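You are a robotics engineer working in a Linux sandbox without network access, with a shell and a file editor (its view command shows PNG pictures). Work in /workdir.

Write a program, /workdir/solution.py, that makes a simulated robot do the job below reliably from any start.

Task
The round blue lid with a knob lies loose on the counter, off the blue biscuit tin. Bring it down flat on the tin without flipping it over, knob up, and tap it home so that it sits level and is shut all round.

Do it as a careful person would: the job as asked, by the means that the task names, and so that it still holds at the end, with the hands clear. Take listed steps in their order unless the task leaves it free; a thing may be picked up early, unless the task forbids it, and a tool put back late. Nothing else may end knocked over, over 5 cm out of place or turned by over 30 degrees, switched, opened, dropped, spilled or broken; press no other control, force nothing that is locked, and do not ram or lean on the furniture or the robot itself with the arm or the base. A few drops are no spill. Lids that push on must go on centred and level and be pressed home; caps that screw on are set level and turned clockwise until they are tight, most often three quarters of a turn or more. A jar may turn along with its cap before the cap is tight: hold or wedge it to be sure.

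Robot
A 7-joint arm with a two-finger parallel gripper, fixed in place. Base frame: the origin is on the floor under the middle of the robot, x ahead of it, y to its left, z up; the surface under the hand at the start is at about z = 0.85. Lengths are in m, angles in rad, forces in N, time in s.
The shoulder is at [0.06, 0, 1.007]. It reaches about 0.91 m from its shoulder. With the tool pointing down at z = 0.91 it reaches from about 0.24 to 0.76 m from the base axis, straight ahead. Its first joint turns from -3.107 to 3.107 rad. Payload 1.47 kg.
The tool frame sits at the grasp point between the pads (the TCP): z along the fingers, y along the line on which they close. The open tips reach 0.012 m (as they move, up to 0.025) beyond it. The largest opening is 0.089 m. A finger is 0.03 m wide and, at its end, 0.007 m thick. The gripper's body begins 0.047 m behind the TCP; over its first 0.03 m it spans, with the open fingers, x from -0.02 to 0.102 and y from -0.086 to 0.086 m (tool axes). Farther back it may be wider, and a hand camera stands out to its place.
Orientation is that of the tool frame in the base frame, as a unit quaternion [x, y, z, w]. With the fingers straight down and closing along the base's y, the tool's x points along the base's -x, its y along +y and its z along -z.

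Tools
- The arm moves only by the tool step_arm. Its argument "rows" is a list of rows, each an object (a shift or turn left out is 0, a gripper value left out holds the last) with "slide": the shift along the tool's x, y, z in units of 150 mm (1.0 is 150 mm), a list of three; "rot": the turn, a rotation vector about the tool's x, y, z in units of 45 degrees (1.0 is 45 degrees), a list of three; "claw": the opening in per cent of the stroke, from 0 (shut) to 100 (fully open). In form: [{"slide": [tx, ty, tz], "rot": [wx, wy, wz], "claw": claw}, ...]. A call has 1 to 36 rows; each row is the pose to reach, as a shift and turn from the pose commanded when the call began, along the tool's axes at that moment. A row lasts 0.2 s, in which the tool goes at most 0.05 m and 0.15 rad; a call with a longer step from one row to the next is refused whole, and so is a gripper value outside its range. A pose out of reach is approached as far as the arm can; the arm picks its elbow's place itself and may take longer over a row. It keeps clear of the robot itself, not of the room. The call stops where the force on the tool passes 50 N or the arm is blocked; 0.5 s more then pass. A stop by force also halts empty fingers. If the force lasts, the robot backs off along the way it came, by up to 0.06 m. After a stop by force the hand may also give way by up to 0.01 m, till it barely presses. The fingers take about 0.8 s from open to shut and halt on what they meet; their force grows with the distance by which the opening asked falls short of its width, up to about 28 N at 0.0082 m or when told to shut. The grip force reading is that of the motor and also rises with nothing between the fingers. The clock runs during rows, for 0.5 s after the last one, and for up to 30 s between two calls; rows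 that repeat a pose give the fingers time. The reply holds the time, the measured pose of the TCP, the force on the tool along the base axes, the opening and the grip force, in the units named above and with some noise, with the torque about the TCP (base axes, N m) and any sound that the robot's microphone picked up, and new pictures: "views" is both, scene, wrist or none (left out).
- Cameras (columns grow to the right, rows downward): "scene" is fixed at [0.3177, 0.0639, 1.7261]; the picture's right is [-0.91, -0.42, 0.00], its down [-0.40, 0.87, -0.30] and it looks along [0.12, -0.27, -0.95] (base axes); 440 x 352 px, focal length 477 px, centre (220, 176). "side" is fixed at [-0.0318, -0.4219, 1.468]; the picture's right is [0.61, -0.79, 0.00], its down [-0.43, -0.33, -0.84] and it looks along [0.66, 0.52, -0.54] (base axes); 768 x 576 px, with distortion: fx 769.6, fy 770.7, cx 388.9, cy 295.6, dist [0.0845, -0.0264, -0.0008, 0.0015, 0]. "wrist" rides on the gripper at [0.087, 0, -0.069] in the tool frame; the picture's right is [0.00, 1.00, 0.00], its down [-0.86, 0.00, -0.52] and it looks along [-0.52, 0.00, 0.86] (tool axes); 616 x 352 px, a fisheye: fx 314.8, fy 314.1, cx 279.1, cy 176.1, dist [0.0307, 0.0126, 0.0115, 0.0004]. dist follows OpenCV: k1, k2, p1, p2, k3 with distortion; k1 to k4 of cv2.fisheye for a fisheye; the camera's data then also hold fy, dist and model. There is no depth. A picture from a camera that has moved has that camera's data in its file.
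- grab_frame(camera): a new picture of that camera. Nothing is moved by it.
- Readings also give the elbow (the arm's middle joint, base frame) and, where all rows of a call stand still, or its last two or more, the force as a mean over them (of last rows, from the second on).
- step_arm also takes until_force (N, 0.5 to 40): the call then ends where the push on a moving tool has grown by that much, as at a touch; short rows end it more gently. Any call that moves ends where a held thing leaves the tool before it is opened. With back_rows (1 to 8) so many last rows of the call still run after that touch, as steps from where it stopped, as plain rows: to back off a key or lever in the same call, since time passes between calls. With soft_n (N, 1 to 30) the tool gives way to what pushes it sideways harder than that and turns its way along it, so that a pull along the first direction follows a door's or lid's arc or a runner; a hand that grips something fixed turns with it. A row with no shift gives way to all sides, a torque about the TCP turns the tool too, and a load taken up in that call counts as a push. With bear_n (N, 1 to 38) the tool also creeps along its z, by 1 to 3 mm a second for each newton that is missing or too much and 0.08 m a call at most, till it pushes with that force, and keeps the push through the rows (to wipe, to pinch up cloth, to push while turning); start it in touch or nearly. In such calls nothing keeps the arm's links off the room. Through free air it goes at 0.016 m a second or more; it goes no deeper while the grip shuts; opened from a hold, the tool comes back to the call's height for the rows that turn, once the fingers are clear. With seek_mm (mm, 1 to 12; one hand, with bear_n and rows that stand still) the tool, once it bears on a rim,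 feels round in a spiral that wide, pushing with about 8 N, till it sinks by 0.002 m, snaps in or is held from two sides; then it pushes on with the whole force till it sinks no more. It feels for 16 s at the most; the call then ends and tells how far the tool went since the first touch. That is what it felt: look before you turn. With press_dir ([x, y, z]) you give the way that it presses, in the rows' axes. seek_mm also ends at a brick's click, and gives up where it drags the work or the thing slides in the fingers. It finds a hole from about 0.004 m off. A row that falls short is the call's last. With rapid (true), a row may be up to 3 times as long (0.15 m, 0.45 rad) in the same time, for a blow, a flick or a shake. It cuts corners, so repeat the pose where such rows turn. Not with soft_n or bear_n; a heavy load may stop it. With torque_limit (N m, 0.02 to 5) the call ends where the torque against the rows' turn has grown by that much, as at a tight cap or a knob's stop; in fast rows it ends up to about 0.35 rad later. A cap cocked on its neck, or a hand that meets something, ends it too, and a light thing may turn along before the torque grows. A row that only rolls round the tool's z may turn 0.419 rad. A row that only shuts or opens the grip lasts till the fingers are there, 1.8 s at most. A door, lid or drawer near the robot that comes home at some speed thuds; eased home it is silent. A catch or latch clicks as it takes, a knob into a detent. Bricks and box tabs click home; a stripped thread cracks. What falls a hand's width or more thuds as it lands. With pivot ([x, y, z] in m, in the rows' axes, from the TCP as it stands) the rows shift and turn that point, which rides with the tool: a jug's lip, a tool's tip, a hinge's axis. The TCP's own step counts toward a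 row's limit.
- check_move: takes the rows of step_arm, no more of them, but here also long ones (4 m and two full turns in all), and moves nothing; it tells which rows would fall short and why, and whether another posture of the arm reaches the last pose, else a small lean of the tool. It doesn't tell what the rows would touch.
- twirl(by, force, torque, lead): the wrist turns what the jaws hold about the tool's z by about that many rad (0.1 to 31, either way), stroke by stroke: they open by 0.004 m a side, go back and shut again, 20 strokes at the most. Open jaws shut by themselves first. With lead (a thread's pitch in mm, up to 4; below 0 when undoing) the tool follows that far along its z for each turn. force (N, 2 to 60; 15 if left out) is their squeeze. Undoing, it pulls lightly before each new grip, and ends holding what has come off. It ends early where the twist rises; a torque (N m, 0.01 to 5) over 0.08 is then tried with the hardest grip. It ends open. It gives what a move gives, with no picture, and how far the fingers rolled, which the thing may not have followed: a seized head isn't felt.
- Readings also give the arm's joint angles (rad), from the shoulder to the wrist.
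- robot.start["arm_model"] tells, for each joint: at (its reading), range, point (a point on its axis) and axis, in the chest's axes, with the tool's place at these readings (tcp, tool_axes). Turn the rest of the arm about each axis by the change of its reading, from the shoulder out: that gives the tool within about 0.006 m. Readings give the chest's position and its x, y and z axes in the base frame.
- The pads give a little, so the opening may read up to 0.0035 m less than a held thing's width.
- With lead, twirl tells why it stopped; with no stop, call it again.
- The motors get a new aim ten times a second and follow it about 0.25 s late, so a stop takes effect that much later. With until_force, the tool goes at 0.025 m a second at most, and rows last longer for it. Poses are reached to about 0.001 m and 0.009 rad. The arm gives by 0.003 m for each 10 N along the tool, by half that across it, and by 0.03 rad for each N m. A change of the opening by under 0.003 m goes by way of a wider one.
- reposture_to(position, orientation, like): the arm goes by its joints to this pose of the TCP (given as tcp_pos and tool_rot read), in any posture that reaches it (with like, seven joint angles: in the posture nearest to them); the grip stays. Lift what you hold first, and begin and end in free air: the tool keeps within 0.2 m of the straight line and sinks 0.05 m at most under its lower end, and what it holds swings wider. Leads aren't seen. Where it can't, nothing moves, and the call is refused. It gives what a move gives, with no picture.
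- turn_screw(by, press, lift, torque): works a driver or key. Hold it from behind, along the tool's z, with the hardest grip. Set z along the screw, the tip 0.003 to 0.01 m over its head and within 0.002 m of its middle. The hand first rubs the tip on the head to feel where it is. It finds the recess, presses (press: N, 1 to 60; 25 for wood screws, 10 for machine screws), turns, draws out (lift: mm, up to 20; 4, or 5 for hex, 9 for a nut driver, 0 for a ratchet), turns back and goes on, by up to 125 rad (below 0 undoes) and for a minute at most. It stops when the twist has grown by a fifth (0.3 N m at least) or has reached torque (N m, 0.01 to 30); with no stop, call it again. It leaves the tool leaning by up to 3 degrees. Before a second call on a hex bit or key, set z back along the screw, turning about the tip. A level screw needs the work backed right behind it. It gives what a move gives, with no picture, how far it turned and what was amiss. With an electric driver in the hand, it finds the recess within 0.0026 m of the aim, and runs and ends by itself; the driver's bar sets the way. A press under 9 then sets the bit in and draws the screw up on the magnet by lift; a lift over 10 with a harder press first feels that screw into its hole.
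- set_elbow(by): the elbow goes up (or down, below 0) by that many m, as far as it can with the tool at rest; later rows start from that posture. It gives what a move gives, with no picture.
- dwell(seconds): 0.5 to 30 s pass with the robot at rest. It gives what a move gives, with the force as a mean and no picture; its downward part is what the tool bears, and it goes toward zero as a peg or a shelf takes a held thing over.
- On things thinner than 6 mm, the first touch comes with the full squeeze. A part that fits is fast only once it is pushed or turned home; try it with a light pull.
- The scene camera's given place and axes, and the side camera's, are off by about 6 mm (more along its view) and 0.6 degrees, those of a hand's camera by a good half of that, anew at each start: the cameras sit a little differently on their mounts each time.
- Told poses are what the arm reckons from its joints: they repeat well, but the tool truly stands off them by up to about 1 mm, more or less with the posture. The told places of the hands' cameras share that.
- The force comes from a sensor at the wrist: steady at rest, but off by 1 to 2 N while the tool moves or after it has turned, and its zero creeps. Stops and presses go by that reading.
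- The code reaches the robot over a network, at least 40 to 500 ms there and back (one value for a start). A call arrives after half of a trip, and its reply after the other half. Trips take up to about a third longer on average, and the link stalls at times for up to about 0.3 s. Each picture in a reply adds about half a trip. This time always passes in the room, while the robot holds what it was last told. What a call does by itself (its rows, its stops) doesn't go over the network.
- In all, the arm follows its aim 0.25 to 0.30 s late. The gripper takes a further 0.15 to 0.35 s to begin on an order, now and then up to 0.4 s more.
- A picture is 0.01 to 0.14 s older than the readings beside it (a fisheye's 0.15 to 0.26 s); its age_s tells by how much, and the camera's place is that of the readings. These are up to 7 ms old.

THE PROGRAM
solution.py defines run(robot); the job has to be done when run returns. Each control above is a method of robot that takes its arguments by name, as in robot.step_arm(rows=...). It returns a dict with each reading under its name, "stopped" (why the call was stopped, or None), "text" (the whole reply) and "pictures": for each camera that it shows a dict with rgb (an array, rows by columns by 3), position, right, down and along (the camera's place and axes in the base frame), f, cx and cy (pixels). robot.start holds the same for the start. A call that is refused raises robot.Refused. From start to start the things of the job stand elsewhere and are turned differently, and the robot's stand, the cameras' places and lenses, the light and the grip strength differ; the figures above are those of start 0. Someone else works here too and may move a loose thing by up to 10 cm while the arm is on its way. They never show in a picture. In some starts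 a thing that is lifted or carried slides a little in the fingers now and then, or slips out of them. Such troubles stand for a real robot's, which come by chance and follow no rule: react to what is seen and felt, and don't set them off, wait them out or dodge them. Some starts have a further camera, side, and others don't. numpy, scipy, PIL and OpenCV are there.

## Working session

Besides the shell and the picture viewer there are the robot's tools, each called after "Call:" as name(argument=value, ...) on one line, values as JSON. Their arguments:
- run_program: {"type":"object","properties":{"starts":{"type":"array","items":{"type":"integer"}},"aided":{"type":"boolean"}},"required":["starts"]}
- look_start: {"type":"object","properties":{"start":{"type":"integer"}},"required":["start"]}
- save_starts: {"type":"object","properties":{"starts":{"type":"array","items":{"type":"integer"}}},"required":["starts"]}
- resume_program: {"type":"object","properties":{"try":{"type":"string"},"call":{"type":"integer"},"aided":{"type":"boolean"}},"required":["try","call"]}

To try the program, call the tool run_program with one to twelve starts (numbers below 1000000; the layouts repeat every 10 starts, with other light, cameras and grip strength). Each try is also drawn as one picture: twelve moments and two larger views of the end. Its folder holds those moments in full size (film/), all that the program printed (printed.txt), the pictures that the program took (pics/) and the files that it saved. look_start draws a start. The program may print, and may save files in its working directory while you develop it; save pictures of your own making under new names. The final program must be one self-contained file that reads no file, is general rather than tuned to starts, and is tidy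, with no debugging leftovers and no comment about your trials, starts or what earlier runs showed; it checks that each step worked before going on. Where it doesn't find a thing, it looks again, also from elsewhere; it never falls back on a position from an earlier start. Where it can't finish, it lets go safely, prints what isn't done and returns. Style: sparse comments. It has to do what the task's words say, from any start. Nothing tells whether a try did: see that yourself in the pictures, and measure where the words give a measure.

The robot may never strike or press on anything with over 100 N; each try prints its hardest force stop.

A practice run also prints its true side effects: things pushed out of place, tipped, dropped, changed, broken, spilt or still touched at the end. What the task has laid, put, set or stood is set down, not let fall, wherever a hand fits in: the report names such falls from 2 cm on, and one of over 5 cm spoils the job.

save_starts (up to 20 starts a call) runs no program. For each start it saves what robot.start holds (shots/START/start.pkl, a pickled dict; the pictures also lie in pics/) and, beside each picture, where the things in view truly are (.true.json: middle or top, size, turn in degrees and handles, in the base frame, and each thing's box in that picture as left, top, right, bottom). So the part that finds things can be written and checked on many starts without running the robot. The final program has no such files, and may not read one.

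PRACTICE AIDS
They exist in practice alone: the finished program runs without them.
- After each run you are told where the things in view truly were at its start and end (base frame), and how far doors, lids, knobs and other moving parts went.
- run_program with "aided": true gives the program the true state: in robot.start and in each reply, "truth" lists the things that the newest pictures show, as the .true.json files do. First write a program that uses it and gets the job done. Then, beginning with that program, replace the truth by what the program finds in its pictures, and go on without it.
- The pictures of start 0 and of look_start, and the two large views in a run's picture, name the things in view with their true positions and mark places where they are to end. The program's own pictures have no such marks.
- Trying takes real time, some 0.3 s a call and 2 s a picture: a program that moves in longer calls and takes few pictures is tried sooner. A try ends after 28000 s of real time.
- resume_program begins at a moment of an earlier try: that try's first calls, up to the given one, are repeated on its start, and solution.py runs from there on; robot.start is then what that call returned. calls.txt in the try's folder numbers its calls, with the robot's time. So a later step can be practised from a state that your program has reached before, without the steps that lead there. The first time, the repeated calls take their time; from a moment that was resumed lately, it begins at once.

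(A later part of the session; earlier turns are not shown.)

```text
      [('bis', [0.561, 0.24, 0.892], 98.0, 0, [0.85, 0.935]), ('lid', [0.59, -0.24, 0.867], -90.0, 0, [0.85, 0.884])]
grip t 30.9 [0.5903, -0.2396, 0.8953] [-0.002  0.002 -1.23 ] F [0.1, -0.1, -0.2] T [-0.02, -0.07, 0.01] w 0.0212 28.4  ['mean force: [-0.22, 0.04, 0.04]']
grip [0.5903, -0.2396, 0.8953] [-0.084, 0.471, -0.41, 1.663, 0.208, 1.052, -2.47] [0.2331, -0.0359, 1.2462] None
      [('bis', [0.561, 0.24, 0.892], 98.0, 0, [0.85, 0.935]), ('lid', [0.59, -0.24, 0.867], -90.0, 0, [0.85, 0.884])]
lift [0.5896, -0.2402, 0.9996] [-0.101, 0.396, -0.412, 1.461, 0.159, 1.318, -2.436] [0.215, -0.0371, 1.259] None
      [('bis', [0.561, 0.24, 0.892], 98.0, 0, [0.85, 0.935]), ('lid', [0.59, -0.241, 0.971], -90.0, 0, [0.954, 0.989])]
asideA [0.5317, 0.0901, 0.9978] [0.267, 0.014, -0.08, 1.936, 0.005, 1.189, -2.456] [0.1159, 0.011, 1.2992] None
      [('bis', [0.561, 0.24, 0.892], 98.0, 0, [0.85, 0.935]), ('lid', [0.532, 0.09, 0.97], -49.0, 1, [0.952, 0.988])]
asideB [0.516, 0.1807, 0.9974] [0.36, 0.047, 0.017, 1.899, 0.002, 1.192, -2.264] [0.1221, 0.0241, 1.2969] None
      [('bis', [0.561, 0.24, 0.892], 98.0, 0, [0.85, 0.935]), ('lid', [0.517, 0.18, 0.969], -49.0, 1, [0.951, 0.987])]
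over [0.5619, 0.2395, 0.9844] [0.4, 0.283, 0.052, 1.63, -0.014, 1.23, -2.183] [0.1809, 0.0539, 1.2741] None
      [('bis', [0.561, 0.24, 0.892], 98.0, 0, [0.85, 0.935]), ('lid', [0.562, 0.239, 0.956], -49.0, 0, [0.939, 0.974])]
set t 45.5 [0.5617, 0.2398, 0.9675] [-0.008 -0.004 -0.505] F [-0.1, 0.5, 0.3] T [-0.07, 0.04, 0.01] w 0.0212 27.4 stopped in row 14: []
set [0.5617, 0.2398, 0.9675] [0.457, 0.29, -0.01, 1.67, -0.005, 1.183, -2.187] [0.1812, 0.059, 1.2731] stopped in row 14: the force on the tool changed by as much as was asked; the commanded pose now lies on the row's line, as far along as the tool got
      [('bis', [0.562, 0.24, 0.892], 98.0, 0, [0.85, 0.935]), ('lid', [0.562, 0.239, 0.939], -49.0, 0, [0.922, 0.956])]
end [0.561, 0.2396, 1.0379] [0.445, 0.272, 0.0, 1.494, 0.0, 1.379, -2.192] [0.1771, 0.056, 1.275] None
      [('bis', [0.562, 0.24, 0.892], 98.0, 0, [0.85, 0.935]), ('lid', [0.562, 0.239, 0.939], -49.0, 0, [0.922, 0.956])]

start 4: the program ran to its end; ended at 36 s after 38 calls; force stops 0; side effects: none; picture: runs/007_start4/film.png
truly, at the start (base frame, m): biscuit tin middle [0.643, 0.006, 0.893], turned 7.0 degrees
truly, at the end (base frame, m): biscuit tin middle [0.642, 0.006, 0.893], turned 7.0 degrees; lid middle [0.642, 0.006, 0.94], turned -76.0 degrees; microwave high power button middle [0.745, 0.253, 1.043], slid to -0.0 (shut 0.0, open 0.001); microwave 10 s button middle [0.745, 0.26, 0.994], slid to -0.0 (shut 0.0, open 0.001); microwave start button middle [0.745, 0.26, 0.961], slid to -0.0 (shut 0.0, open 0.001); microwave medium power button middle [0.745, 0.281, 1.043], slid to -0.0 (shut 0.0, open 0.001); microwave 1 min button middle [0.745, 0.302, 0.994], slid to -0.0 (shut 0.0, open 0.001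); microwave low power button middle [0.745, 0.309, 1.043], slid to -0.0 (shut 0.0, open 0.001); microwave stop button middle [0.745, 0.302, 0.961], slid to -0.0 (shut 0.0, open 0.001); counter mat middle [0.926, -0.094, 0.851], its own corners [[0.725, 0.207, 0.851], [0.727, -0.388, 0.851], [1.129, -0.392, 0.851], [1.127, 0.204, 0.851]], 100% lying open; glass rice bowl middle [0.951, -0.197, 0.879], turned -90.0 degrees
truly, parts that move: microwave high power button slides from 0 (shut) to 1 (open) mm: -0 at the start, -0 to -0 on the way, -0 at the end; microwave medium power button slides from 0 (shut) to 1 (open) mm: -0 at the start, -0 to -0 on the way, -0 at the end; microwave low power button slides from 0 (shut) to 1 (open) mm: -0 at the start, -0 to -0 on the way, -0 at the end; microwave 10 s button slides from 0 (shut) to 1 (open) mm: -0 at the start, -0 to -0 on the way, -0 at the end; microwave 1 min button slides from 0 (shut) to 1 (open) mm: -0 at the start, -0 to -0 on the way, -0 at the end; microwave start button slides from 0 (shut) to 1 (open) mm: -0 at the start, -0 to -0 on the way, -0 at the end; microwave stop button slides from 0 (shut) to 1 (open) mm: -0 at the start, -0 to -0 on the way, -0 at the end
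 0.893], 7.0, 0, [0.85, 0.937]), ('lid', [0.64, -0.24, 0.867], -90.0, 0, [0.85, 0.884])]
touch t 20.5 [0.6402, -0.2399, 0.8914] [ 0.     0.002 -1.203] F [-0.2, 0.0, 0.9] T [0.03, -0.01, 0.0] w 0.0489 0.0 stopped in row 10: []
pre [0.6402, -0.2399, 0.8957] [-0.035, 0.66, -0.499, 1.398, 0.325, 1.169, -2.513] [0.275, -0.0329, 1.21] None
      [('bis', [0.643, 0.006, 0.893], 7.0, 0, [0.85, 0.937]), ('lid', [0.64, -0.24, 0.867], -90.0, 0, [0.85, 0.884])]
grip t 22.9 [0.6402, -0.2399, 0.8955] [-0.002  0.004 -1.203] F [0.0, 0.3, 0.4] T [-0.04, 0.19, -0.06] w 0.0213 27.3  ['mean force: [0.0, 0.03, 0.13]']
grip [0.6402, -0.2399, 0.8955] [-0.035, 0.661, -0.499, 1.396, 0.325, 1.169, -2.513] [0.275, -0.0329, 1.21] None
      [('bis', [0.643, 0.006, 0.893], 7.0, 0, [0.85, 0.937]), ('lid', [0.64, -0.24, 0.867], -90.0, 0, [0.85, 0.884])]
lift [0.6401, -0.2396, 1.0006] [-0.082, 0.613, -0.492, 1.157, 0.278, 1.438, -2.473] [0.2641, -0.042, 1.2199] None
      [('bis', [0.643, 0.006, 0.893], 7.0, 0, [0.85, 0.937]), ('lid', [0.64, -0.24, 0.972], -90.0, 1, [0.954, 0.99])]
asideA [0.6128, -0.1431, 0.9958] [0.14, 0.363, -0.482, 1.532, 0.169, 1.286, -2.557] [0.209, -0.004, 1.2642] None
      [('bis', [0.643, 0.006, 0.893], 7.0, 0, [0.85, 0.937]), ('lid', [0.613, -0.144, 0.967], -76.0, 1, [0.948, 0.986])]
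asideB [0.5976, -0.0547, 0.9975] [0.274, 0.237, -0.422, 1.681, 0.099, 1.244, -2.365] [0.177, 0.0102, 1.28] None
      [('bis', [0.643, 0.006, 0.893], 7.0, 0, [0.85, 0.937]), ('lid', [0.598, -0.055, 0.969], -76.0, 1, [0.95, 0.987])]
over [0.6441, 0.0059, 0.985] [0.295, 0.401, -0.363, 1.489, 0.154, 1.278, -2.276] [0.218, 0.0291, 1.257] None
      [('bis', [0.643, 0.006, 0.893], 7.0, 0, [0.85, 0.937]), ('lid', [0.644, 0.006, 0.957], -76.0, 1, [0.938, 0.975])]
set t 32.6 [0.6437, 0.0055, 0.9819] [ 0.006  0.002 -0.951] F [0.2, -0.1, -1.1] T [0.01, 0.02, 0.0] w 0.0213 26.7 stopped in row 4:  []
set [0.6437, 0.0055, 0.9819] [0.293, 0.401, -0.361, 1.499, 0.154, 1.267, -2.276] [0.218, 0.0289, 1.2581] stopped in row 4: the force on the tool changed by as much as was asked; the commanded pose now lies on the row's line, as far along as the tool got
      [('bis', [0.643, 0.006, 0.893], 7.0, 0, [0.85, 0.937]), ('lid', [0.644, 0.006, 0.953], -76.0, 1, [0.934, 0.972])]
end [0.6439, 0.0058, 1.0519] [0.265, 0.403, -0.351, 1.293, 0.143, 1.468, -2.264] [0.2189, 0.025, 1.2571] None
      [('bis', [0.642, 0.006, 0.893], 7.0, 0, [0.85, 0.937]), ('lid', [0.642, 0.006, 0.94], -76.0, 0, [0.922, 0.958])]

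start 5: the program ran to its end; ended at 40 s after 39 calls; force stops 0; side effects: none; picture: runs/007_start5/film.png
truly, at the start (base frame, m): biscuit tin middle [0.64, 0.012, 0.893], turned 54.0 degrees; lid middle [0.64, -0.29, 0.867], turned -90.0 degrees
truly, at the end (base frame, m): biscuit tin middle [0.64, 0.012, 0.893], turned 54.0 degrees; lid middle [0.639, 0.012, 0.94], turned -70.0 degrees; microwave 10 s button middle [0.745, 0.21, 0.994], slid to -0.0 (shut 0.0, open 0.001); microwave start button middle [0.745, 0.21, 0.961], slid to -0.0 (shut 0.0, open 0.001); microwave 1 min button middle [0.745, 0.252, 0.994], slid to -0.0 (shut 0.0, open 0.001); microwave stop button middle [0.745, 0.252, 0.961], slid to -0.0 (shut 0.0, open 0.001); counter mat middle [0.926, -0.144, 0.851], its own corners [[0.725, 0.157, 0.851], [0.727, -0.438, 0.851], [1.129, -0.442, 0.851], [1.127, 0.154, 0.851]], 100% lying open; glass rice bowl middle [0.951, -0.249, 0.88], turned -89.0 degrees
truly, parts that move: microwave 10 s button slides from 0 (shut) to 1 (open) mm: -0 at the start, -0 to -0 on the way, -0 at the end; microwave start button slides from 0 (shut) to 1 (open) mm: -0 at the start, -0 to -0 on the way, -0 at the end; microwave 1 min button slides from 0 (shut) to 1 (open) mm: -0 at the start, -0 to -0 on the way, -0 at the end; microwave stop button slides from 0 (shut) to 1 (open) mm: -0 at the start, -0 to -0 on the way, -0 at the end; microwave high power button slides from 0 (shut) to 1 (open) mm: -0 at the start, -0 to -0 on the way, -0 at the end; microwave medium power button slides from 0 (shut) to 1 (open) mm: -0 at the start, -0 to -0 on the way, -0 at the end; microwave low power button slides from 0 (shut) to 1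 (open) mm: -0 at the start, -0 to -0 on the way, -0 at the end
3], 54.0, 0, [0.85, 0.937]), ('lid', [0.64, -0.29, 0.867], -90.0, 0, [0.85, 0.884])]
touch t 23.8 [0.6394, -0.2903, 0.8908] [ 0.002 -0.002 -1.264] F [0.2, -0.1, 1.0] T [0.04, 0.05, 0.0] w 0.0486 0.0 stopped in row 10: []
pre [0.6392, -0.2903, 0.8949] [-0.22, 0.712, -0.37, 1.278, 0.26, 1.196, -2.48] [0.2789, -0.068, 1.197] None
      [('bis', [0.64, 0.012, 0.893], 54.0, 0, [0.85, 0.937]), ('lid', [0.64, -0.29, 0.867], -90.0, 0, [0.85, 0.884])]
grip t 26.1 [0.6391, -0.2902, 0.8946] [ 0.002  0.    -1.264] F [-0.5, 0.1, 0.3] T [-0.03, 0.02, -0.02] w 0.0211 25.2  ['mean force: [-0.03, -0.09, 0.19]']
grip [0.6391, -0.2902, 0.8946] [-0.22, 0.714, -0.37, 1.276, 0.26, 1.197, -2.48] [0.2791, -0.0682, 1.1959] None
      [('bis', [0.64, 0.012, 0.893], 54.0, 0, [0.85, 0.937]), ('lid', [0.641, -0.29, 0.867], -90.0, 0, [0.85, 0.884])]
lift [0.6396, -0.2902, 0.9994] [-0.269, 0.695, -0.356, 0.998, 0.229, 1.482, -2.447] [0.272, -0.077, 1.201] None
      [('bis', [0.64, 0.012, 0.893], 54.0, 0, [0.85, 0.937]), ('lid', [0.641, -0.29, 0.972], -90.0, 0, [0.954, 0.989])]
asideA [0.6094, -0.1379, 0.9967] [-0.028, 0.323, -0.262, 1.553, 0.086, 1.278, -2.529] [0.2009, -0.0171, 1.2691] None
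      [('bis', [0.64, 0.012, 0.893], 54.0, 0, [0.85, 0.937]), ('lid', [0.611, -0.137, 0.969], -70.0, 0, [0.952, 0.986])]
asideB [0.5954, -0.0476, 0.997] [0.087, 0.215, -0.197, 1.693, 0.042, 1.237, -2.346] [0.1729, -0.0001, 1.2821] None
      [('bis', [0.64, 0.012, 0.893], 54.0, 0, [0.85, 0.937]), ('lid', [0.596, -0.047, 0.969], -70.0, 0, [0.952, 0.986])]
over [0.6403, 0.0114, 0.9844] [0.14, 0.372, -0.148, 1.51, 0.054, 1.264, -2.243] [0.2148, 0.014, 1.2609] None
      [('bis', [0.64, 0.012, 0.893], 54.0, 0, [0.85, 0.937]), ('lid', [0.641, 0.012, 0.957], -70.0, 0, [0.939, 0.974])]
set t 36.5 [0.6405, 0.0114, 0.9788] [-0.002  0.    -0.913] F [0.1, 0.1, -1.1] T [-0.01, 0.02, 0.0] w 0.0211 24.8 stopped in row 6:  []
set [0.6405, 0.0114, 0.9788] [0.14, 0.375, -0.147, 1.522, 0.054, 1.25, -2.243] [0.2148, 0.014, 1.2609] stopped in row 6: the force on the tool changed by as much as was asked; the commanded pose now lies on the row's line, as far along as the tool got
      [('bis', [0.64, 0.012, 0.893], 54.0, 0, [0.85, 0.937]), ('lid', [0.641, 0.012, 0.951], -70.0, 1, [0.932, 0.971])]
end [0.64, 0.0114, 1.0491] [0.127, 0.372, -0.14, 1.326, 0.049, 1.447, -2.238] [0.214, 0.0121, 1.2611] None
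      [('bis', [0.64, 0.012, 0.893], 54.0, 0, [0.85, 0.937]), ('lid', [0.639, 0.012, 0.94], -70.0, 0, [0.922, 0.958])]

start 6: the program ran to its end; ended at 46 s after 39 calls; force stops 0; side effects: none; picture: runs/007_start6/film.png
truly, at the start (base frame, m): biscuit tin middle [0.697, -0.044, 0.894], turned 115.0 degrees
truly, at the end (base frame, m): biscuit tin middle [0.697, -0.044, 0.894], turned 115.0 degrees; lid middle [0.697, -0.044, 0.94], turned -73.0 degrees; microwave high power button middle [0.745, 0.153, 1.043], slid to -0.0 (shut 0.0, open 0.001); microwave 10 s button middle [0.745, 0.16, 0.994], slid to -0.0 (shut 0.0, open 0.001); microwave start button middle [0.745, 0.16, 0.961], slid to -0.0 (shut 0.0, open 0.001); microwave medium power button middle [0.745, 0.181, 1.043], slid to -0.0 (shut 0.0, open 0.001); microwave 1 min button middle [0.745, 0.202, 0.994], slid to -0.0 (shut 0.0, open 0.001); microwave low power button middle [0.745, 0.209, 1.043], slid to -0.0 (shut 0.0, open 0.001); microwave stop button middle [0.745, 0.202, 0.961], slid to -0.0 (shut 0.0, open 0.001); counter mat middle [0.926, -0.195, 0.851], its own corners [[0.725, 0.106, 0.851], [0.727, -0.489, 0.851], [1.129, -0.492, 0.851], [1.127, 0.104, 0.851]], 100% lying open; glass rice bowl middle [0.95, -0.299, 0.88], turned -91.0 degrees
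truly, parts that move: microwave high power button slides from 0 (shut) to 1 (open) mm: -0 at the start, -0 to -0 on the way, -0 at the end; microwave medium power button slides from 0 (shut) to 1 (open) mm: -0 at the start, -0 to -0 on the way, -0 at the end; microwave 10 s button slides from 0 (shut) to 1 (open) mm: -0 at the start, -0 to -0 on the way, -0 at the end; microwave low power button slides from 0 (shut) to 1 (open) mm: -0 at the start, -0 to -0 on the way, -0 at the end; microwave start button slides from 0 (shut) to 1 (open) mm: -0 at the start, -0 to -0 on the way, -0 at the end; microwave 1 min button slides from 0 (shut) to 1 (open) mm: -0 at the start, -0 to -0 on the way, -0 at the end; microwave stop button slides from 0 (shut) to 1 (open) mm: -0 at the start, -0 to -0 on the way, -0 at the end
d', [0.64, -0.34, 0.867], -90.0, 0, [0.85, 0.884])]
touch t 26.7 [0.6402, -0.3396, 0.8914] [-0.002  0.002 -1.327] F [-0.5, 0.1, 0.4] T [-0.01, -0.01, 0.0] w 0.049 0.1 stopped in row 10: []
pre [0.6401, -0.3398, 0.8959] [-0.209, 0.874, -0.583, 1.066, 0.45, 1.318, -2.545] [0.3009, -0.0811, 1.1611] None
      [('bis', [0.697, -0.044, 0.894], 115.0, 1, [0.85, 0.938]), ('lid', [0.64, -0.34, 0.867], -90.0, 0, [0.85, 0.884])]
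grip t 29.3 [0.6401, -0.3397, 0.8956] [-0.002  0.002 -1.327] F [-0.4, 0.0, 0.2] T [0.12, -0.05, 0.05] w 0.0204 27.6  ['mean force: [0.04, -0.11, -0.09]']
grip [0.6401, -0.3397, 0.8956] [-0.209, 0.876, -0.583, 1.065, 0.45, 1.318, -2.545] [0.302, -0.0808, 1.161] None
      [('bis', [0.697, -0.044, 0.894], 115.0, 1, [0.85, 0.938]), ('lid', [0.64, -0.34, 0.867], -90.0, 0, [0.85, 0.884])]
lift [0.6396, -0.3395, 0.9995] [-0.337, 0.908, -0.543, 0.663, 0.419, 1.642, -2.477] [0.295, -0.111, 1.152] None
      [('bis', [0.697, -0.044, 0.894], 115.0, 1, [0.85, 0.938]), ('lid', [0.639, -0.34, 0.972], -90.0, 0, [0.954, 0.989])]
asideA [0.6673, -0.194, 0.9981] [0.014, 0.67, -0.548, 1.091, 0.332, 1.463, -2.597] [0.2769, -0.024, 1.2087] None
      [('bis', [0.697, -0.044, 0.894], 115.0, 1, [0.85, 0.938]), ('lid', [0.667, -0.195, 0.969], -72.0, 0, [0.952, 0.987])]
asideB [0.6522, -0.1044, 0.9969] [0.213, 0.497, -0.532, 1.354, 0.25, 1.356, -2.447] [0.2409, 0.0121, 1.2432] None
      [('bis', [0.697, -0.044, 0.894], 115.0, 1, [0.85, 0.938]), ('lid', [0.652, -0.105, 0.968], -72.0, 0, [0.95, 0.986])]
over [0.6967, -0.0435, 0.9849] [0.241, 0.661, -0.51, 1.129, 0.307, 1.421, -2.347] [0.276, 0.0271, 1.2099] None
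      [('bis', [0.697, -0.044, 0.894], 115.0, 1, [0.85, 0.938]), ('lid', [0.697, -0.044, 0.956], -72.0, 0, [0.939, 0.974])]
set t 42.4 [0.6972, -0.0436, 0.9691] [ 0.    -0.002 -1.015] F [-0.3, -0.1, 0.6] T [-0.01, -0.05, 0.01] w 0.0204 27.8 stopped in row 14: []
set [0.6972, -0.0436, 0.9691] [0.248, 0.66, -0.503, 1.182, 0.305, 1.37, -2.351] [0.2761, 0.0291, 1.21] stopped in row 14: the force on the tool changed by as much as was asked; the commanded pose now lies on the row's line, as far along as the tool got
      [('bis', [0.697, -0.044, 0.894], 115.0, 1, [0.85, 0.938]), ('lid', [0.697, -0.044, 0.94], -72.0, 1, [0.922, 0.958])]
end [0.6968, -0.0435, 1.0383] [0.18, 0.688, -0.48, 0.92, 0.297, 1.588, -2.323] [0.2831, 0.0161, 1.204] None
      [('bis', [0.697, -0.044, 0.894], 115.0, 1, [0.85, 0.938]), ('lid', [0.697, -0.044, 0.94], -73.0, 1, [0.922, 0.958])]

start 7: the program ran to its end; ended at 43 s after 39 calls; force stops 0; side effects: none; picture: runs/007_start7/film.png
truly, at the start (base frame, m): biscuit tin middle [0.522, 0.013, 0.892], turned 95.0 degrees; microwave high power button middle [0.645, 0.203, 1.043], slid to -0.0 (shut 0.0, open 0.001); microwave medium power button middle [0.645, 0.231, 1.043], slid to -0.0 (shut 0.0, open 0.001); microwave 10 s button middle [0.645, 0.21, 0.994], slid to -0.0 (shut 0.0, open 0.001); lid middle [0.54, -0.29, 0.867], turned -90.0 degrees; microwave low power button middle [0.645, 0.259, 1.043], slid to -0.0 (shut 0.0, open 0.001); microwave start button middle [0.645, 0.21, 0.961], slid to -0.0 (shut 0.0, open 0.001)
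truly, at the end (base frame, m): biscuit tin middle [0.526, 0.015, 0.892], turned 95.0 degrees; lid middle [0.523, 0.014, 0.944], turned -67.0 degrees; microwave high power button middle [0.645, 0.203, 1.043], slid to -0.0 (shut 0.0, open 0.001); microwave 10 s button middle [0.645, 0.21, 0.994], slid to -0.0 (shut 0.0, open 0.001); microwave start button middle [0.645, 0.21, 0.961], slid to -0.0 (shut 0.0, open 0.001); microwave 1 min button middle [0.645, 0.252, 0.994], slid to -0.0 (shut 0.0, open 0.001); microwave low power button middle [0.645, 0.259, 1.043], slid to -0.0 (shut 0.0, open 0.001); microwave stop button middle [0.645, 0.252, 0.961], slid to -0.0 (shut 0.0, open 0.001); counter mat middle [0.825, -0.145, 0.851], its own corners [[0.625, 0.156, 0.851], [0.627, -0.438, 0.851], [1.029, -0.442, 0.851], [1.027, 0.154, 0.851]], 100% lying open
truly, parts that move: microwave high power button slides from 0 (shut) to 1 (open) mm: -0 at the start, -0 to -0 on the way, -0 at the end; microwave medium power button slides from 0 (shut) to 1 (open) mm: -0 at the start, -0 to -0 on the way, -0 at the end; microwave 10 s button slides from 0 (shut) to 1 (open) mm: -0 at the start, -0 to -0 on the way, -0 at the end; microwave low power button slides from 0 (shut) to 1 (open) mm: -0 at the start, -0 to -0 on the way, -0 at the end; microwave start button slides from 0 (shut) to 1 (open) mm: -0 at the start, -0 to -0 on the way, -0 at the end; microwave 1 min button slides from 0 (shut) to 1 (open) mm: -0 at the start, -0 to -0 on the way, -0 at the end; microwave stop button slides from 0 (shut) to 1 (open) mm: -0 at the start, -0 to -0 on the way, -0 at the end
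[0.85, 0.935]), ('lid', [0.54, -0.29, 0.867], -90.0, 0, [0.85, 0.884])]
touch t 25.5 [0.5408, -0.2902, 0.8912] [ 0.    -0.002 -1.337] F [-0.2, 0.4, 0.5] T [-0.01, 0.02, -0.01] w 0.0487 0.4 stopped in row 10: []
pre [0.5407, -0.2901, 0.8954] [-2.744, -0.756, 1.925, 1.724, 0.756, 1.215, -2.822] [0.2771, 0.0379, 1.208] None
      [('bis', [0.522, 0.013, 0.892], 95.0, 0, [0.85, 0.935]), ('lid', [0.54, -0.29, 0.867], -90.0, 0, [0.85, 0.884])]
grip t 28.1 [0.5406, -0.2902, 0.8952] [ 0.    -0.002 -1.337] F [-0.3, -0.1, 0.0] T [0.02, 0.0, -0.05] w 0.0211 25.3  ['mean force: [-0.05, -0.12, 0.03]']
grip [0.5406, -0.2902, 0.8952] [-2.744, -0.757, 1.925, 1.724, 0.756, 1.215, -2.824] [0.277, 0.038, 1.2071] None
      [('bis', [0.522, 0.013, 0.892], 95.0, 0, [0.85, 0.935]), ('lid', [0.54, -0.29, 0.867], -90.0, 0, [0.85, 0.884])]
lift [0.5401, -0.2901, 1.0004] [-2.744, -0.656, 1.833, 1.539, 0.635, 1.435, -2.749] [0.254, 0.027, 1.2307] None
      [('bis', [0.522, 0.013, 0.892], 95.0, 0, [0.85, 0.935]), ('lid', [0.54, -0.29, 0.972], -90.0, 1, [0.954, 0.99])]
asideA [0.4931, -0.1366, 0.997] [-1.789, -0.375, 1.321, 2.014, 0.389, 1.253, -2.827] [0.1299, 0.082, 1.284] None
      [('bis', [0.522, 0.013, 0.892], 95.0, 0, [0.85, 0.935]), ('lid', [0.494, -0.136, 0.967], -67.0, 5, [0.939, 0.995])]
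asideB [0.4762, -0.047, 0.9964] [-1.487, -0.583, 1.147, 2.126, 0.538, 1.316, -2.772] [0.096, 0.1471, 1.2631] None
      [('bis', [0.522, 0.013, 0.892], 95.0, 0, [0.85, 0.935]), ('lid', [0.478, -0.046, 0.966], -67.0, 9, [0.931, 1.001])]
over [0.5227, 0.0127, 0.9846] [-1.609, -0.552, 1.398, 1.998, 0.564, 1.293, -2.621] [0.117, 0.144, 1.2609] None
      [('bis', [0.526, 0.015, 0.892], 95.0, 0, [0.85, 0.935]), ('lid', [0.524, 0.014, 0.954], -67.0, 9, [0.918, 0.99])]
set t 39.2 [0.5226, 0.0128, 0.9832] [ 0.002 -0.004 -0.931] F [-0.4, -0.4, -1.1] T [0.03, 0.02, 0.0] w 0.0208 24.7 stopped in row 4:  []
set [0.5226, 0.0128, 0.9832] [-1.606, -0.548, 1.4, 2.004, 0.565, 1.285, -2.621] [0.1166, 0.1431, 1.262] stopped in row 4: the force on the tool changed by as much as was asked; the commanded pose now lies on the row's line, as far along as the tool got
      [('bis', [0.526, 0.015, 0.892], 95.0, 0, [0.85, 0.935]), ('lid', [0.524, 0.014, 0.952], -67.0, 9, [0.917, 0.987])]
end [0.5233, 0.013, 1.0531] [-1.593, -0.517, 1.316, 1.834, 0.503, 1.461, -2.583] [0.1139, 0.132, 1.2681] None
      [('bis', [0.526, 0.015, 0.892], 95.0, 0, [0.85, 0.935]), ('lid', [0.523, 0.014, 0.944], -67.0, 4, [0.919, 0.97])]

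start 8: the program ran to its end; ended at 54 s after 38 calls; force stops 0; side effects: none; picture: runs/007_start8/film.png
truly, at the start (base frame, m): biscuit tin middle [0.64, -0.112, 0.894], turned -92.0 degrees; microwave high power button middle [0.695, 0.153, 1.043], slid to -0.0 (shut 0.0, open 0.001); microwave medium power button middle [0.695, 0.181, 1.043], slid to -0.0 (shut 0.0, open 0.001); microwave low power button middle [0.695, 0.209, 1.043], slid to -0.0 (shut 0.0, open 0.001); microwave 10 s button middle [0.695, 0.16, 0.994], slid to -0.0 (shut 0.0, open 0.001); microwave 1 min button middle [0.695, 0.202, 0.994], slid to -0.0 (shut 0.0, open 0.001); microwave start button middle [0.695, 0.16, 0.961], slid to -0.0 (shut 0.0, open 0.001); microwave stop button middle [0.695, 0.202, 0.961], slid to -0.0 (shut 0.0, open 0.001)
truly, at the end (base frame, m): biscuit tin middle [0.64, -0.112, 0.893], turned -92.0 degrees; lid middle [0.64, -0.112, 0.94], turned -77.0 degrees; microwave high power button middle [0.695, 0.153, 1.043], slid to -0.0 (shut 0.0, open 0.001); microwave 10 s button middle [0.695, 0.16, 0.994], slid to -0.0 (shut 0.0, open 0.001); microwave start button middle [0.695, 0.16, 0.961], slid to -0.0 (shut 0.0, open 0.001); microwave medium power button middle [0.695, 0.181, 1.043], slid to -0.0 (shut 0.0, open 0.001); counter mat middle [0.875, -0.195, 0.851], its own corners [[0.675, 0.106, 0.851], [0.677, -0.489, 0.851], [1.079, -0.492, 0.851], [1.077, 0.104, 0.851]], 100% lying open; microwave 1 min button middle [0.695, 0.202, 0.994], slid to -0.0 (shut 0.0, open 0.001); microwave low power button middle [0.695, 0.209, 1.043], slid to -0.0 (shut 0.0, open 0.001); microwave stop button middle [0.695, 0.202,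 0.961], slid to -0.0 (shut 0.0, open 0.001); glass rice bowl middle [0.9, -0.297, 0.88], turned -91.0 degrees
truly, parts that move: microwave high power button slides from 0 (shut) to 1 (open) mm: -0 at the start, -0 to -0 on the way, -0 at the end; microwave medium power button slides from 0 (shut) to 1 (open) mm: -0 at the start, -0 to -0 on the way, -0 at the end; microwave low power button slides from 0 (shut) to 1 (open) mm: -0 at the start, -0 to -0 on the way, -0 at the end; microwave 10 s button slides from 0 (shut) to 1 (open) mm: -0 at the start, -0 to -0 on the way, -0 at the end; microwave 1 min button slides from 0 (shut) to 1 (open) mm: -0 at the start, -0 to -0 on the way, -0 at the end; microwave start button slides from 0 (shut) to 1 (open) mm: -0 at the start, -0 to -0 on the way, -0 at the end; microwave stop button slides from 0 (shut) to 1 (open) mm: -0 at the start, -0 to -0 on the way, -0 at the end
7], -90.0, 0, [0.85, 0.884])]
touch t 27.9 [0.5907, -0.3404, 0.8916] [-0.002  0.002 -1.368] F [-0.3, 0.4, 0.6] T [-0.03, 0.0, -0.01] w 0.0488 0.1 stopped in row 10: []
pre [0.5906, -0.3405, 0.8956] [-0.161, 0.695, -0.585, 1.377, 0.387, 1.189, -2.557] [0.273, -0.064, 1.2041] None
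      [('bis', [0.64, -0.112, 0.894], -92.0, 1, [0.85, 0.937]), ('lid', [0.59, -0.34, 0.867], -90.0, 0, [0.85, 0.884])]
grip t 31.7 [0.5903, -0.3407, 0.8955] [ 0.002  0.002 -1.368] F [0.1, 0.2, 0.0] T [-0.03, 0.02, -0.01] w 0.0207 27.8  ['mean force: [-0.01, -0.06, 0.1]']
grip [0.5903, -0.3407, 0.8955] [-0.164, 0.693, -0.583, 1.377, 0.391, 1.19, -2.56] [0.273, -0.0648, 1.2051] None
      [('bis', [0.64, -0.112, 0.894], -92.0, 1, [0.85, 0.937]), ('lid', [0.59, -0.34, 0.867], -90.0, 0, [0.85, 0.884])]
lift [0.5902, -0.3402, 0.9999] [-0.218, 0.642, -0.576, 1.138, 0.337, 1.454, -2.513] [0.259, -0.0731, 1.2149] None
      [('bis', [0.64, -0.112, 0.894], -92.0, 1, [0.85, 0.937]), ('lid', [0.59, -0.34, 0.971], -90.0, 0, [0.953, 0.989])]
asideA [0.6105, -0.2626, 0.9977] [-0.054, 0.541, -0.564, 1.297, 0.284, 1.382, -2.609] [0.247, -0.0381, 1.2351] None
      [('bis', [0.64, -0.112, 0.894], -92.0, 1, [0.85, 0.937]), ('lid', [0.61, -0.262, 0.969], -77.0, 1, [0.951, 0.987])]
asideB [0.5949, -0.1719, 0.9968] [0.138, 0.335, -0.539, 1.576, 0.178, 1.279, -2.44] [0.2009, -0.0082, 1.269] None
      [('bis', [0.64, -0.112, 0.894], -92.0, 1, [0.85, 0.937]), ('lid', [0.595, -0.171, 0.968], -77.0, 1, [0.95, 0.986])]
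over [0.6403, -0.1112, 0.984] [0.18, 0.45, -0.48, 1.445, 0.204, 1.3, -2.323] [0.2309, 0.0069, 1.2511] None
      [('bis', [0.64, -0.112, 0.894], -92.0, 1, [0.85, 0.937]), ('lid', [0.64, -0.111, 0.956], -77.0, 0, [0.938, 0.973])]
set t 48.7 [0.6405, -0.1122, 0.9686] [-0.004 -0.002 -1.133] F [-0.9, -0.2, 0.5] T [0.03, -0.09, 0.0] w 0.0207 27.2 stopped in row 14: []
set [0.6405, -0.1122, 0.9686] [0.206, 0.461, -0.51, 1.484, 0.227, 1.258, -2.339] [0.2331, 0.0099, 1.2489] stopped in row 14: the force on the tool changed by as much as was asked; the commanded pose now lies on the row's line, as far along as the tool got
      [('bis', [0.64, -0.112, 0.894], -92.0, 1, [0.85, 0.937]), ('lid', [0.64, -0.112, 0.94], -77.0, 0, [0.922, 0.958])]
   ***  51.0 snap ['heard: snap']
end [0.6395, -0.1117, 1.0384] [0.173, 0.447, -0.501, 1.295, 0.208, 1.45, -2.32] [0.2299, 0.004, 1.251] None
      [('bis', [0.64, -0.112, 0.893], -92.0, 1, [0.85, 0.937]), ('lid', [0.64, -0.112, 0.94], -77.0, 1, [0.922, 0.958])]

start 9: the program ran to its end; ended at 48 s after 39 calls; force stops 0; side effects: none; picture: runs/007_start9/film.png
truly, at the start (base frame, m): biscuit tin middle [0.671, -0.029, 0.894], turned -171.0 degrees; lid middle [0.59, -0.34, 0.867], turned -90.0 degrees; microwave high power button middle [0.695, 0.153, 1.043], slid to -0.0 (shut 0.0, open 0.001); microwave 10 s button middle [0.695, 0.16, 0.994], slid to -0.0 (shut 0.0, open 0.001); microwave medium power button middle [0.695, 0.181, 1.043], slid to -0.0 (shut 0.0, open 0.001); microwave start button middle [0.695, 0.16, 0.961], slid to -0.0 (shut 0.0, open 0.001)
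truly, at the end (base frame, m): biscuit tin middle [0.671, -0.029, 0.894], turned -171.0 degrees; microwave high power button middle [0.695, 0.153, 1.043], slid to -0.0 (shut 0.0, open 0.001); microwave 10 s button middle [0.695, 0.16, 0.994], slid to -0.0 (shut 0.0, open 0.001); microwave start button middle [0.695, 0.16, 0.961], slid to -0.0 (shut 0.0, open 0.001); microwave medium power button middle [0.695, 0.181, 1.043], slid to -0.0 (shut 0.0, open 0.001); microwave 1 min button middle [0.695, 0.202, 0.994], slid to -0.0 (shut 0.0, open 0.001); microwave low power button middle [0.695, 0.209, 1.043], slid to -0.0 (shut 0.0, open 0.001); microwave stop button middle [0.695, 0.202, 0.961], slid to -0.0 (shut 0.0, open 0.001); counter mat middle [0.876, -0.194, 0.851], its own corners [[0.675, 0.107, 0.851], [0.677, -0.489, 0.851], [1.079, -0.492, 0.851], [1.077, 0.104, 0.851]], 100% lying open; lid middle [0.588, -0.34, 0.868], turned -88.0 degrees; glass rice bowl middle [0.9, -0.298, 0.879], turned -91.0 degrees; microwave middle [0.881, 0.394, 0.99], turned -90.0 degrees
truly, parts that move: microwave high power button slides from 0 (shut) to 1 (open) mm: -0 at the start, -0 to -0 on the way, -0 at the end; microwave 10 s button slides from 0 (shut) to 1 (open) mm: -0 at the start, -0 to -0 on the way, -0 at the end; microwave medium power button slides from 0 (shut) to 1 (open) mm: -0 at the start, -0 to -0 on the way, -0 at the end; microwave start button slides from 0 (shut) to 1 (open) mm: -0 at the start, -0 to -0 on the way, -0 at the end; microwave low power button slides from 0 (shut) to 1 (open) mm: -0 at the start, -0 to -0 on the way, -0 at the end; microwave 1 min button slides from 0 (shut) to 1 (open) mm: -0 at the start, -0 to -0 on the way, -0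 at the end; microwave stop button slides from 0 (shut) to 1 (open) mm: -0 at the start, -0 to -0 on the way, -0 at the end; microwave door turns from 0 (shut) to 100 (open) degrees: 0 at the start, 0 to 0 on the way, 0 at the end
[('bis', [0.671, -0.029, 0.894], -171.0, 1, [0.85, 0.938]), ('lid', [0.59, -0.34, 0.867], -90.0, 0, [0.85, 0.884])]
touch t 26.3 [0.5902, -0.3402, 0.8912] [-0.004 -0.002 -1.371] F [-0.5, -0.2, 0.9] T [0.05, 0.0, 0.01] w 0.0488 0.0 stopped in row 9:  []
pre [0.5905, -0.3403, 0.8957] [-0.272, 0.646, -0.412, 1.396, 0.264, 1.152, -2.487] [0.2611, -0.0779, 1.2119] None
      [('bis', [0.671, -0.029, 0.894], -171.0, 1, [0.85, 0.938]), ('lid', [0.59, -0.34, 0.867], -90.0, 0, [0.85, 0.884])]
grip t 28.9 [0.5902, -0.3402, 0.8953] [-0.004 -0.002 -1.371] F [-0.1, -0.2, -0.3] T [0.0, -0.04, -0.02] w 0.0208 26.7  ['mean force: [-0.05, -0.06, -0.03]']
grip [0.5902, -0.3402, 0.8953] [-0.272, 0.646, -0.412, 1.396, 0.264, 1.152, -2.487] [0.2611, -0.0779, 1.2119] None
      [('bis', [0.671, -0.029, 0.894], -171.0, 1, [0.85, 0.938]), ('lid', [0.591, -0.34, 0.867], -90.0, 0, [0.85, 0.884])]
lift [0.5896, -0.3404, 0.9997] [-0.312, 0.602, -0.407, 1.157, 0.225, 1.424, -2.456] [0.249, -0.083, 1.2211] stopped in row 7: the held thing left the tool; the commanded pose is now the measured one
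      [('bis', [0.671, -0.029, 0.894], -171.0, 1, [0.85, 0.938]), ('lid', [0.588, -0.34, 0.868], -88.0, 0, [0.85, 0.885])]
asideA [0.6412, -0.1787, 0.9974] [-0.099, 0.483, -0.274, 1.325, 0.127, 1.346, -2.515] [0.2392, -0.032, 1.243] None
      [('bis', [0.671, -0.029, 0.894], -171.0, 1, [0.85, 0.938]), ('lid', [0.588, -0.34, 0.868], -88.0, 0, [0.85, 0.885])]
asideB [0.6259, -0.0895, 0.9978] [0.026, 0.349, -0.227, 1.508, 0.084, 1.299, -2.356] [0.2089, -0.0081, 1.2649] None
      [('bis', [0.671, -0.029, 0.894], -171.0, 1, [0.85, 0.938]), ('lid', [0.588, -0.34, 0.868], -88.0, 0, [0.85, 0.885])]
over [0.6714, -0.0295, 0.9839] [0.12, 0.508, -0.236, 1.318, 0.113, 1.333, -2.253] [0.2469, 0.0099, 1.2379] None
      [('bis', [0.671, -0.029, 0.894], -171.0, 1, [0.85, 0.938]), ('lid', [0.588, -0.34, 0.868], -88.0, 0, [0.85, 0.885])]
set t 44.0 [0.6719, -0.0293, 0.9568] [-0.004  0.002 -0.999] F [0.4, -0.2, 0.1] T [0.03, 0.05, -0.01] w 0.0 21.8  []
set [0.6719, -0.0293, 0.9568] [0.12, 0.515, -0.229, 1.384, 0.115, 1.258, -2.255] [0.2491, 0.0111, 1.237] None
      [('bis', [0.671, -0.029, 0.894], -171.0, 1, [0.85, 0.938]), ('lid', [0.588, -0.34, 0.868], -88.0, 0, [0.85, 0.885])]
end [0.6714, -0.0293, 1.0269] [0.099, 0.513, -0.22, 1.187, 0.105, 1.457, -2.246] [0.249, 0.0073, 1.2369] None
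      [('bis', [0.671, -0.029, 0.894], -171.0, 1, [0.85, 0.938]), ('lid', [0.588, -0.34, 0.868], -88.0, 0, [0.85, 0.885])]

start 10: the program ran to its end; ended at 39 s after 39 calls; force stops 0; side effects: none; picture: runs/007_start10/film.png
truly, at the start (base frame, m): biscuit tin middle [0.477, -0.025, 0.892], turned 91.0 degrees; lid middle [0.54, -0.24, 0.867], turned -90.0 degrees; microwave high power button middle [0.645, 0.253, 1.043], slid to -0.0 (shut 0.0, open 0.001)
truly, at the end (base frame, m): biscuit tin middle [0.477, -0.025, 0.892], turned 91.0 degrees; lid middle [0.477, -0.026, 0.939], turned -75.0 degrees; microwave stop button middle [0.645, 0.302, 0.961], slid to -0.0 (shut 0.0, open 0.001); counter mat middle [0.826, -0.095, 0.851], its own corners [[0.625, 0.206, 0.851], [0.627, -0.389, 0.851], [1.029, -0.392, 0.851], [1.027, 0.204, 0.851]], 100% lying open; glass rice bowl middle [0.85, -0.2, 0.88], turned -89.0 degrees
truly, parts that move: microwave high power button slides from 0 (shut) to 1 (open) mm: -0 at the start, -0 to -0 on the way, -0 at the end; microwave 10 s button slides from 0 (shut) to 1 (open) mm: -0 at the start, -0 to -0 on the way, -0 at the end; microwave medium power button slides from 0 (shut) to 1 (open) mm: -0 at the start, -0 to -0 on the way, -0 at the end; microwave start button slides from 0 (shut) to 1 (open) mm: -0 at the start, -0 to -0 on the way, -0 at the end; microwave low power button slides from 0 (shut) to 1 (open) mm: -0 at the start, -0 to -0 on the way, -0 at the end; microwave 1 min button slides from 0 (shut) to 1 (open) mm: -0 at the start, -0 to -0 on the way, -0 at the end; microwave stop button slides from 0 (shut) to 1 (open) mm: -0 at the start, -0 to -0 on the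 way, -0 at the end
, -90.0, 0, [0.85, 0.884])]
touch t 22.8 [0.5399, -0.2401, 0.8919] [-0.002  0.    -1.283] F [-0.1, 0.0, 0.4] T [0.02, 0.04, -0.01] w 0.0489 0.0 stopped in row 9:  []
pre [0.5399, -0.2398, 0.8961] [-2.59, -0.656, 1.915, 1.843, 0.679, 1.147, -2.775] [0.2501, 0.0591, 1.228] None
      [('bis', [0.477, -0.025, 0.892], 91.0, 0, [0.85, 0.935]), ('lid', [0.54, -0.24, 0.867], -90.0, 0, [0.85, 0.884])]
grip t 25.1 [0.5399, -0.2398, 0.8962] [-0.002  0.    -1.283] F [-0.1, 0.0, -0.5] T [0.07, -0.02, 0.01] w 0.0213 27.8  ['mean force: [0.16, 0.01, -0.34]']
grip [0.5399, -0.2398, 0.8962] [-2.59, -0.656, 1.915, 1.843, 0.679, 1.147, -2.775] [0.2501, 0.0591, 1.228] None
      [('bis', [0.477, -0.025, 0.892], 91.0, 0, [0.85, 0.935]), ('lid', [0.54, -0.24, 0.867], -90.0, 0, [0.85, 0.884])]
lift [0.5404, -0.2391, 1.0011] [-2.553, -0.555, 1.799, 1.66, 0.548, 1.374, -2.693] [0.225, 0.049, 1.2499] None
      [('bis', [0.477, -0.025, 0.892], 91.0, 0, [0.85, 0.935]), ('lid', [0.541, -0.24, 0.972], -90.0, 0, [0.954, 0.989])]
asideA [0.4465, -0.1757, 0.9971] [-1.719, -0.454, 1.119, 2.117, 0.428, 1.264, -2.902] [0.1231, 0.1, 1.28] None
      [('bis', [0.477, -0.025, 0.892], 91.0, 0, [0.85, 0.935]), ('lid', [0.447, -0.176, 0.968], -75.0, 1, [0.95, 0.986])]
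asideB [0.4317, -0.0846, 0.9968] [-1.422, -0.646, 0.972, 2.244, 0.539, 1.333, -2.819] [0.0799, 0.158, 1.259] None
      [('bis', [0.477, -0.025, 0.892], 91.0, 0, [0.85, 0.935]), ('lid', [0.432, -0.085, 0.968], -75.0, 1, [0.95, 0.986])]
over [0.4772, -0.0251, 0.9842] [-1.457, -0.604, 1.169, 2.152, 0.572, 1.3, -2.655] [0.0908, 0.1541, 1.26] None
      [('bis', [0.477, -0.025, 0.892], 91.0, 0, [0.85, 0.935]), ('lid', [0.477, -0.026, 0.955], -75.0, 0, [0.937, 0.973])]
set t 36.3 [0.477, -0.025, 0.9681] [-0.002  0.002 -1.021] F [0.0, 0.3, -0.2] T [-0.05, 0.08, 0.0] w 0.0213 27.6 stopped in row 14: []
set [0.477, -0.025, 0.9681] [-1.471, -0.606, 1.203, 2.183, 0.588, 1.262, -2.662] [0.0942, 0.1551, 1.2591] stopped in row 14: the force on the tool changed by as much as was asked; the commanded pose now lies on the row's line, as far along as the tool got
      [('bis', [0.477, -0.025, 0.892], 91.0, 0, [0.85, 0.935]), ('lid', [0.477, -0.026, 0.939], -75.0, 0, [0.922, 0.956])]
   ***  37.8 snap ['heard: snap']
end [0.4765, -0.0253, 1.0388] [-1.452, -0.602, 1.091, 2.025, 0.529, 1.445, -2.637] [0.0889, 0.1511, 1.262] None
      [('bis', [0.477, -0.025, 0.892], 91.0, 0, [0.85, 0.935]), ('lid', [0.477, -0.026, 0.939], -75.0, 0, [0.922, 0.956])]
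```

```bash
cd /workdir; head -7 runs/007_start7/printed.txt | cut -c1-170; cat > dev/recm.py <<'E'
import sys,pickle,cv2,numpy as np
ims=[]
for s in sys.argv[2].split(','):
    for r in pickle.load(open(f'runs/007_start{s}/rec.pkl','rb')):
        if r['cam']=='wrist' and r['tag'] in sys.argv[1].split(','):
            ims.append(cv2.putText(r['pic']['rgb'][...,::-1].copy(),s+r['tag'],(3,16),0,0.6,(0,255,255),1))
ims+=[ims[0]*0]*(-len(ims)%3)
cv2.imwrite('/tmp/a.png',np.vstack([np.hstack(ims[i:i+3]) for i in range(0,len(ims),3)]))
E
python3 dev/recm.py stage,tinA,tinC,lift,asideA,asideB 6,7
```

```text
[-1.794, -0.874, 0.75, 1.707, 0.634, 2.056, 2.218]
[-1.278, -1.15, 0.752, 2.121, 0.73, 1.93, 1.477]
roll t 7.8 [0.3603, 0.0802, 1.0901] [ 0.    -0.002 -0.671] F [-0.4, -0.5, -0.3] T [0.07, -0.05, -0.01] w 0.0887 0.0  ["out of reach, approached as far as the arm can: row
[-1.258, -1.136, 0.754, 2.124, 0.721, 1.916, -3.061]
elbow t 8.8 [0.3603, 0.0803, 1.0902] [-0.002 -0.004 -0.674] F [-0.2, -0.1, -0.3] T [-0.01, -0.04, -0.01] w 0.0887 0.0  ['out of reach, approached as far as the arm can: r
stage [0.3603, 0.0803, 1.0902] [-1.258, -1.136, 0.754, 2.124, 0.721, 1.916, -3.058] [0.0178, 0.2491, 1.165] None
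      [('bis', [0.522, 0.013, 0.892], 95.0, 0, [0.85, 0.935]), ('lid', [0.54, -0.29, 0.867], -90.0, 0, [0.85, 0.884])]
```

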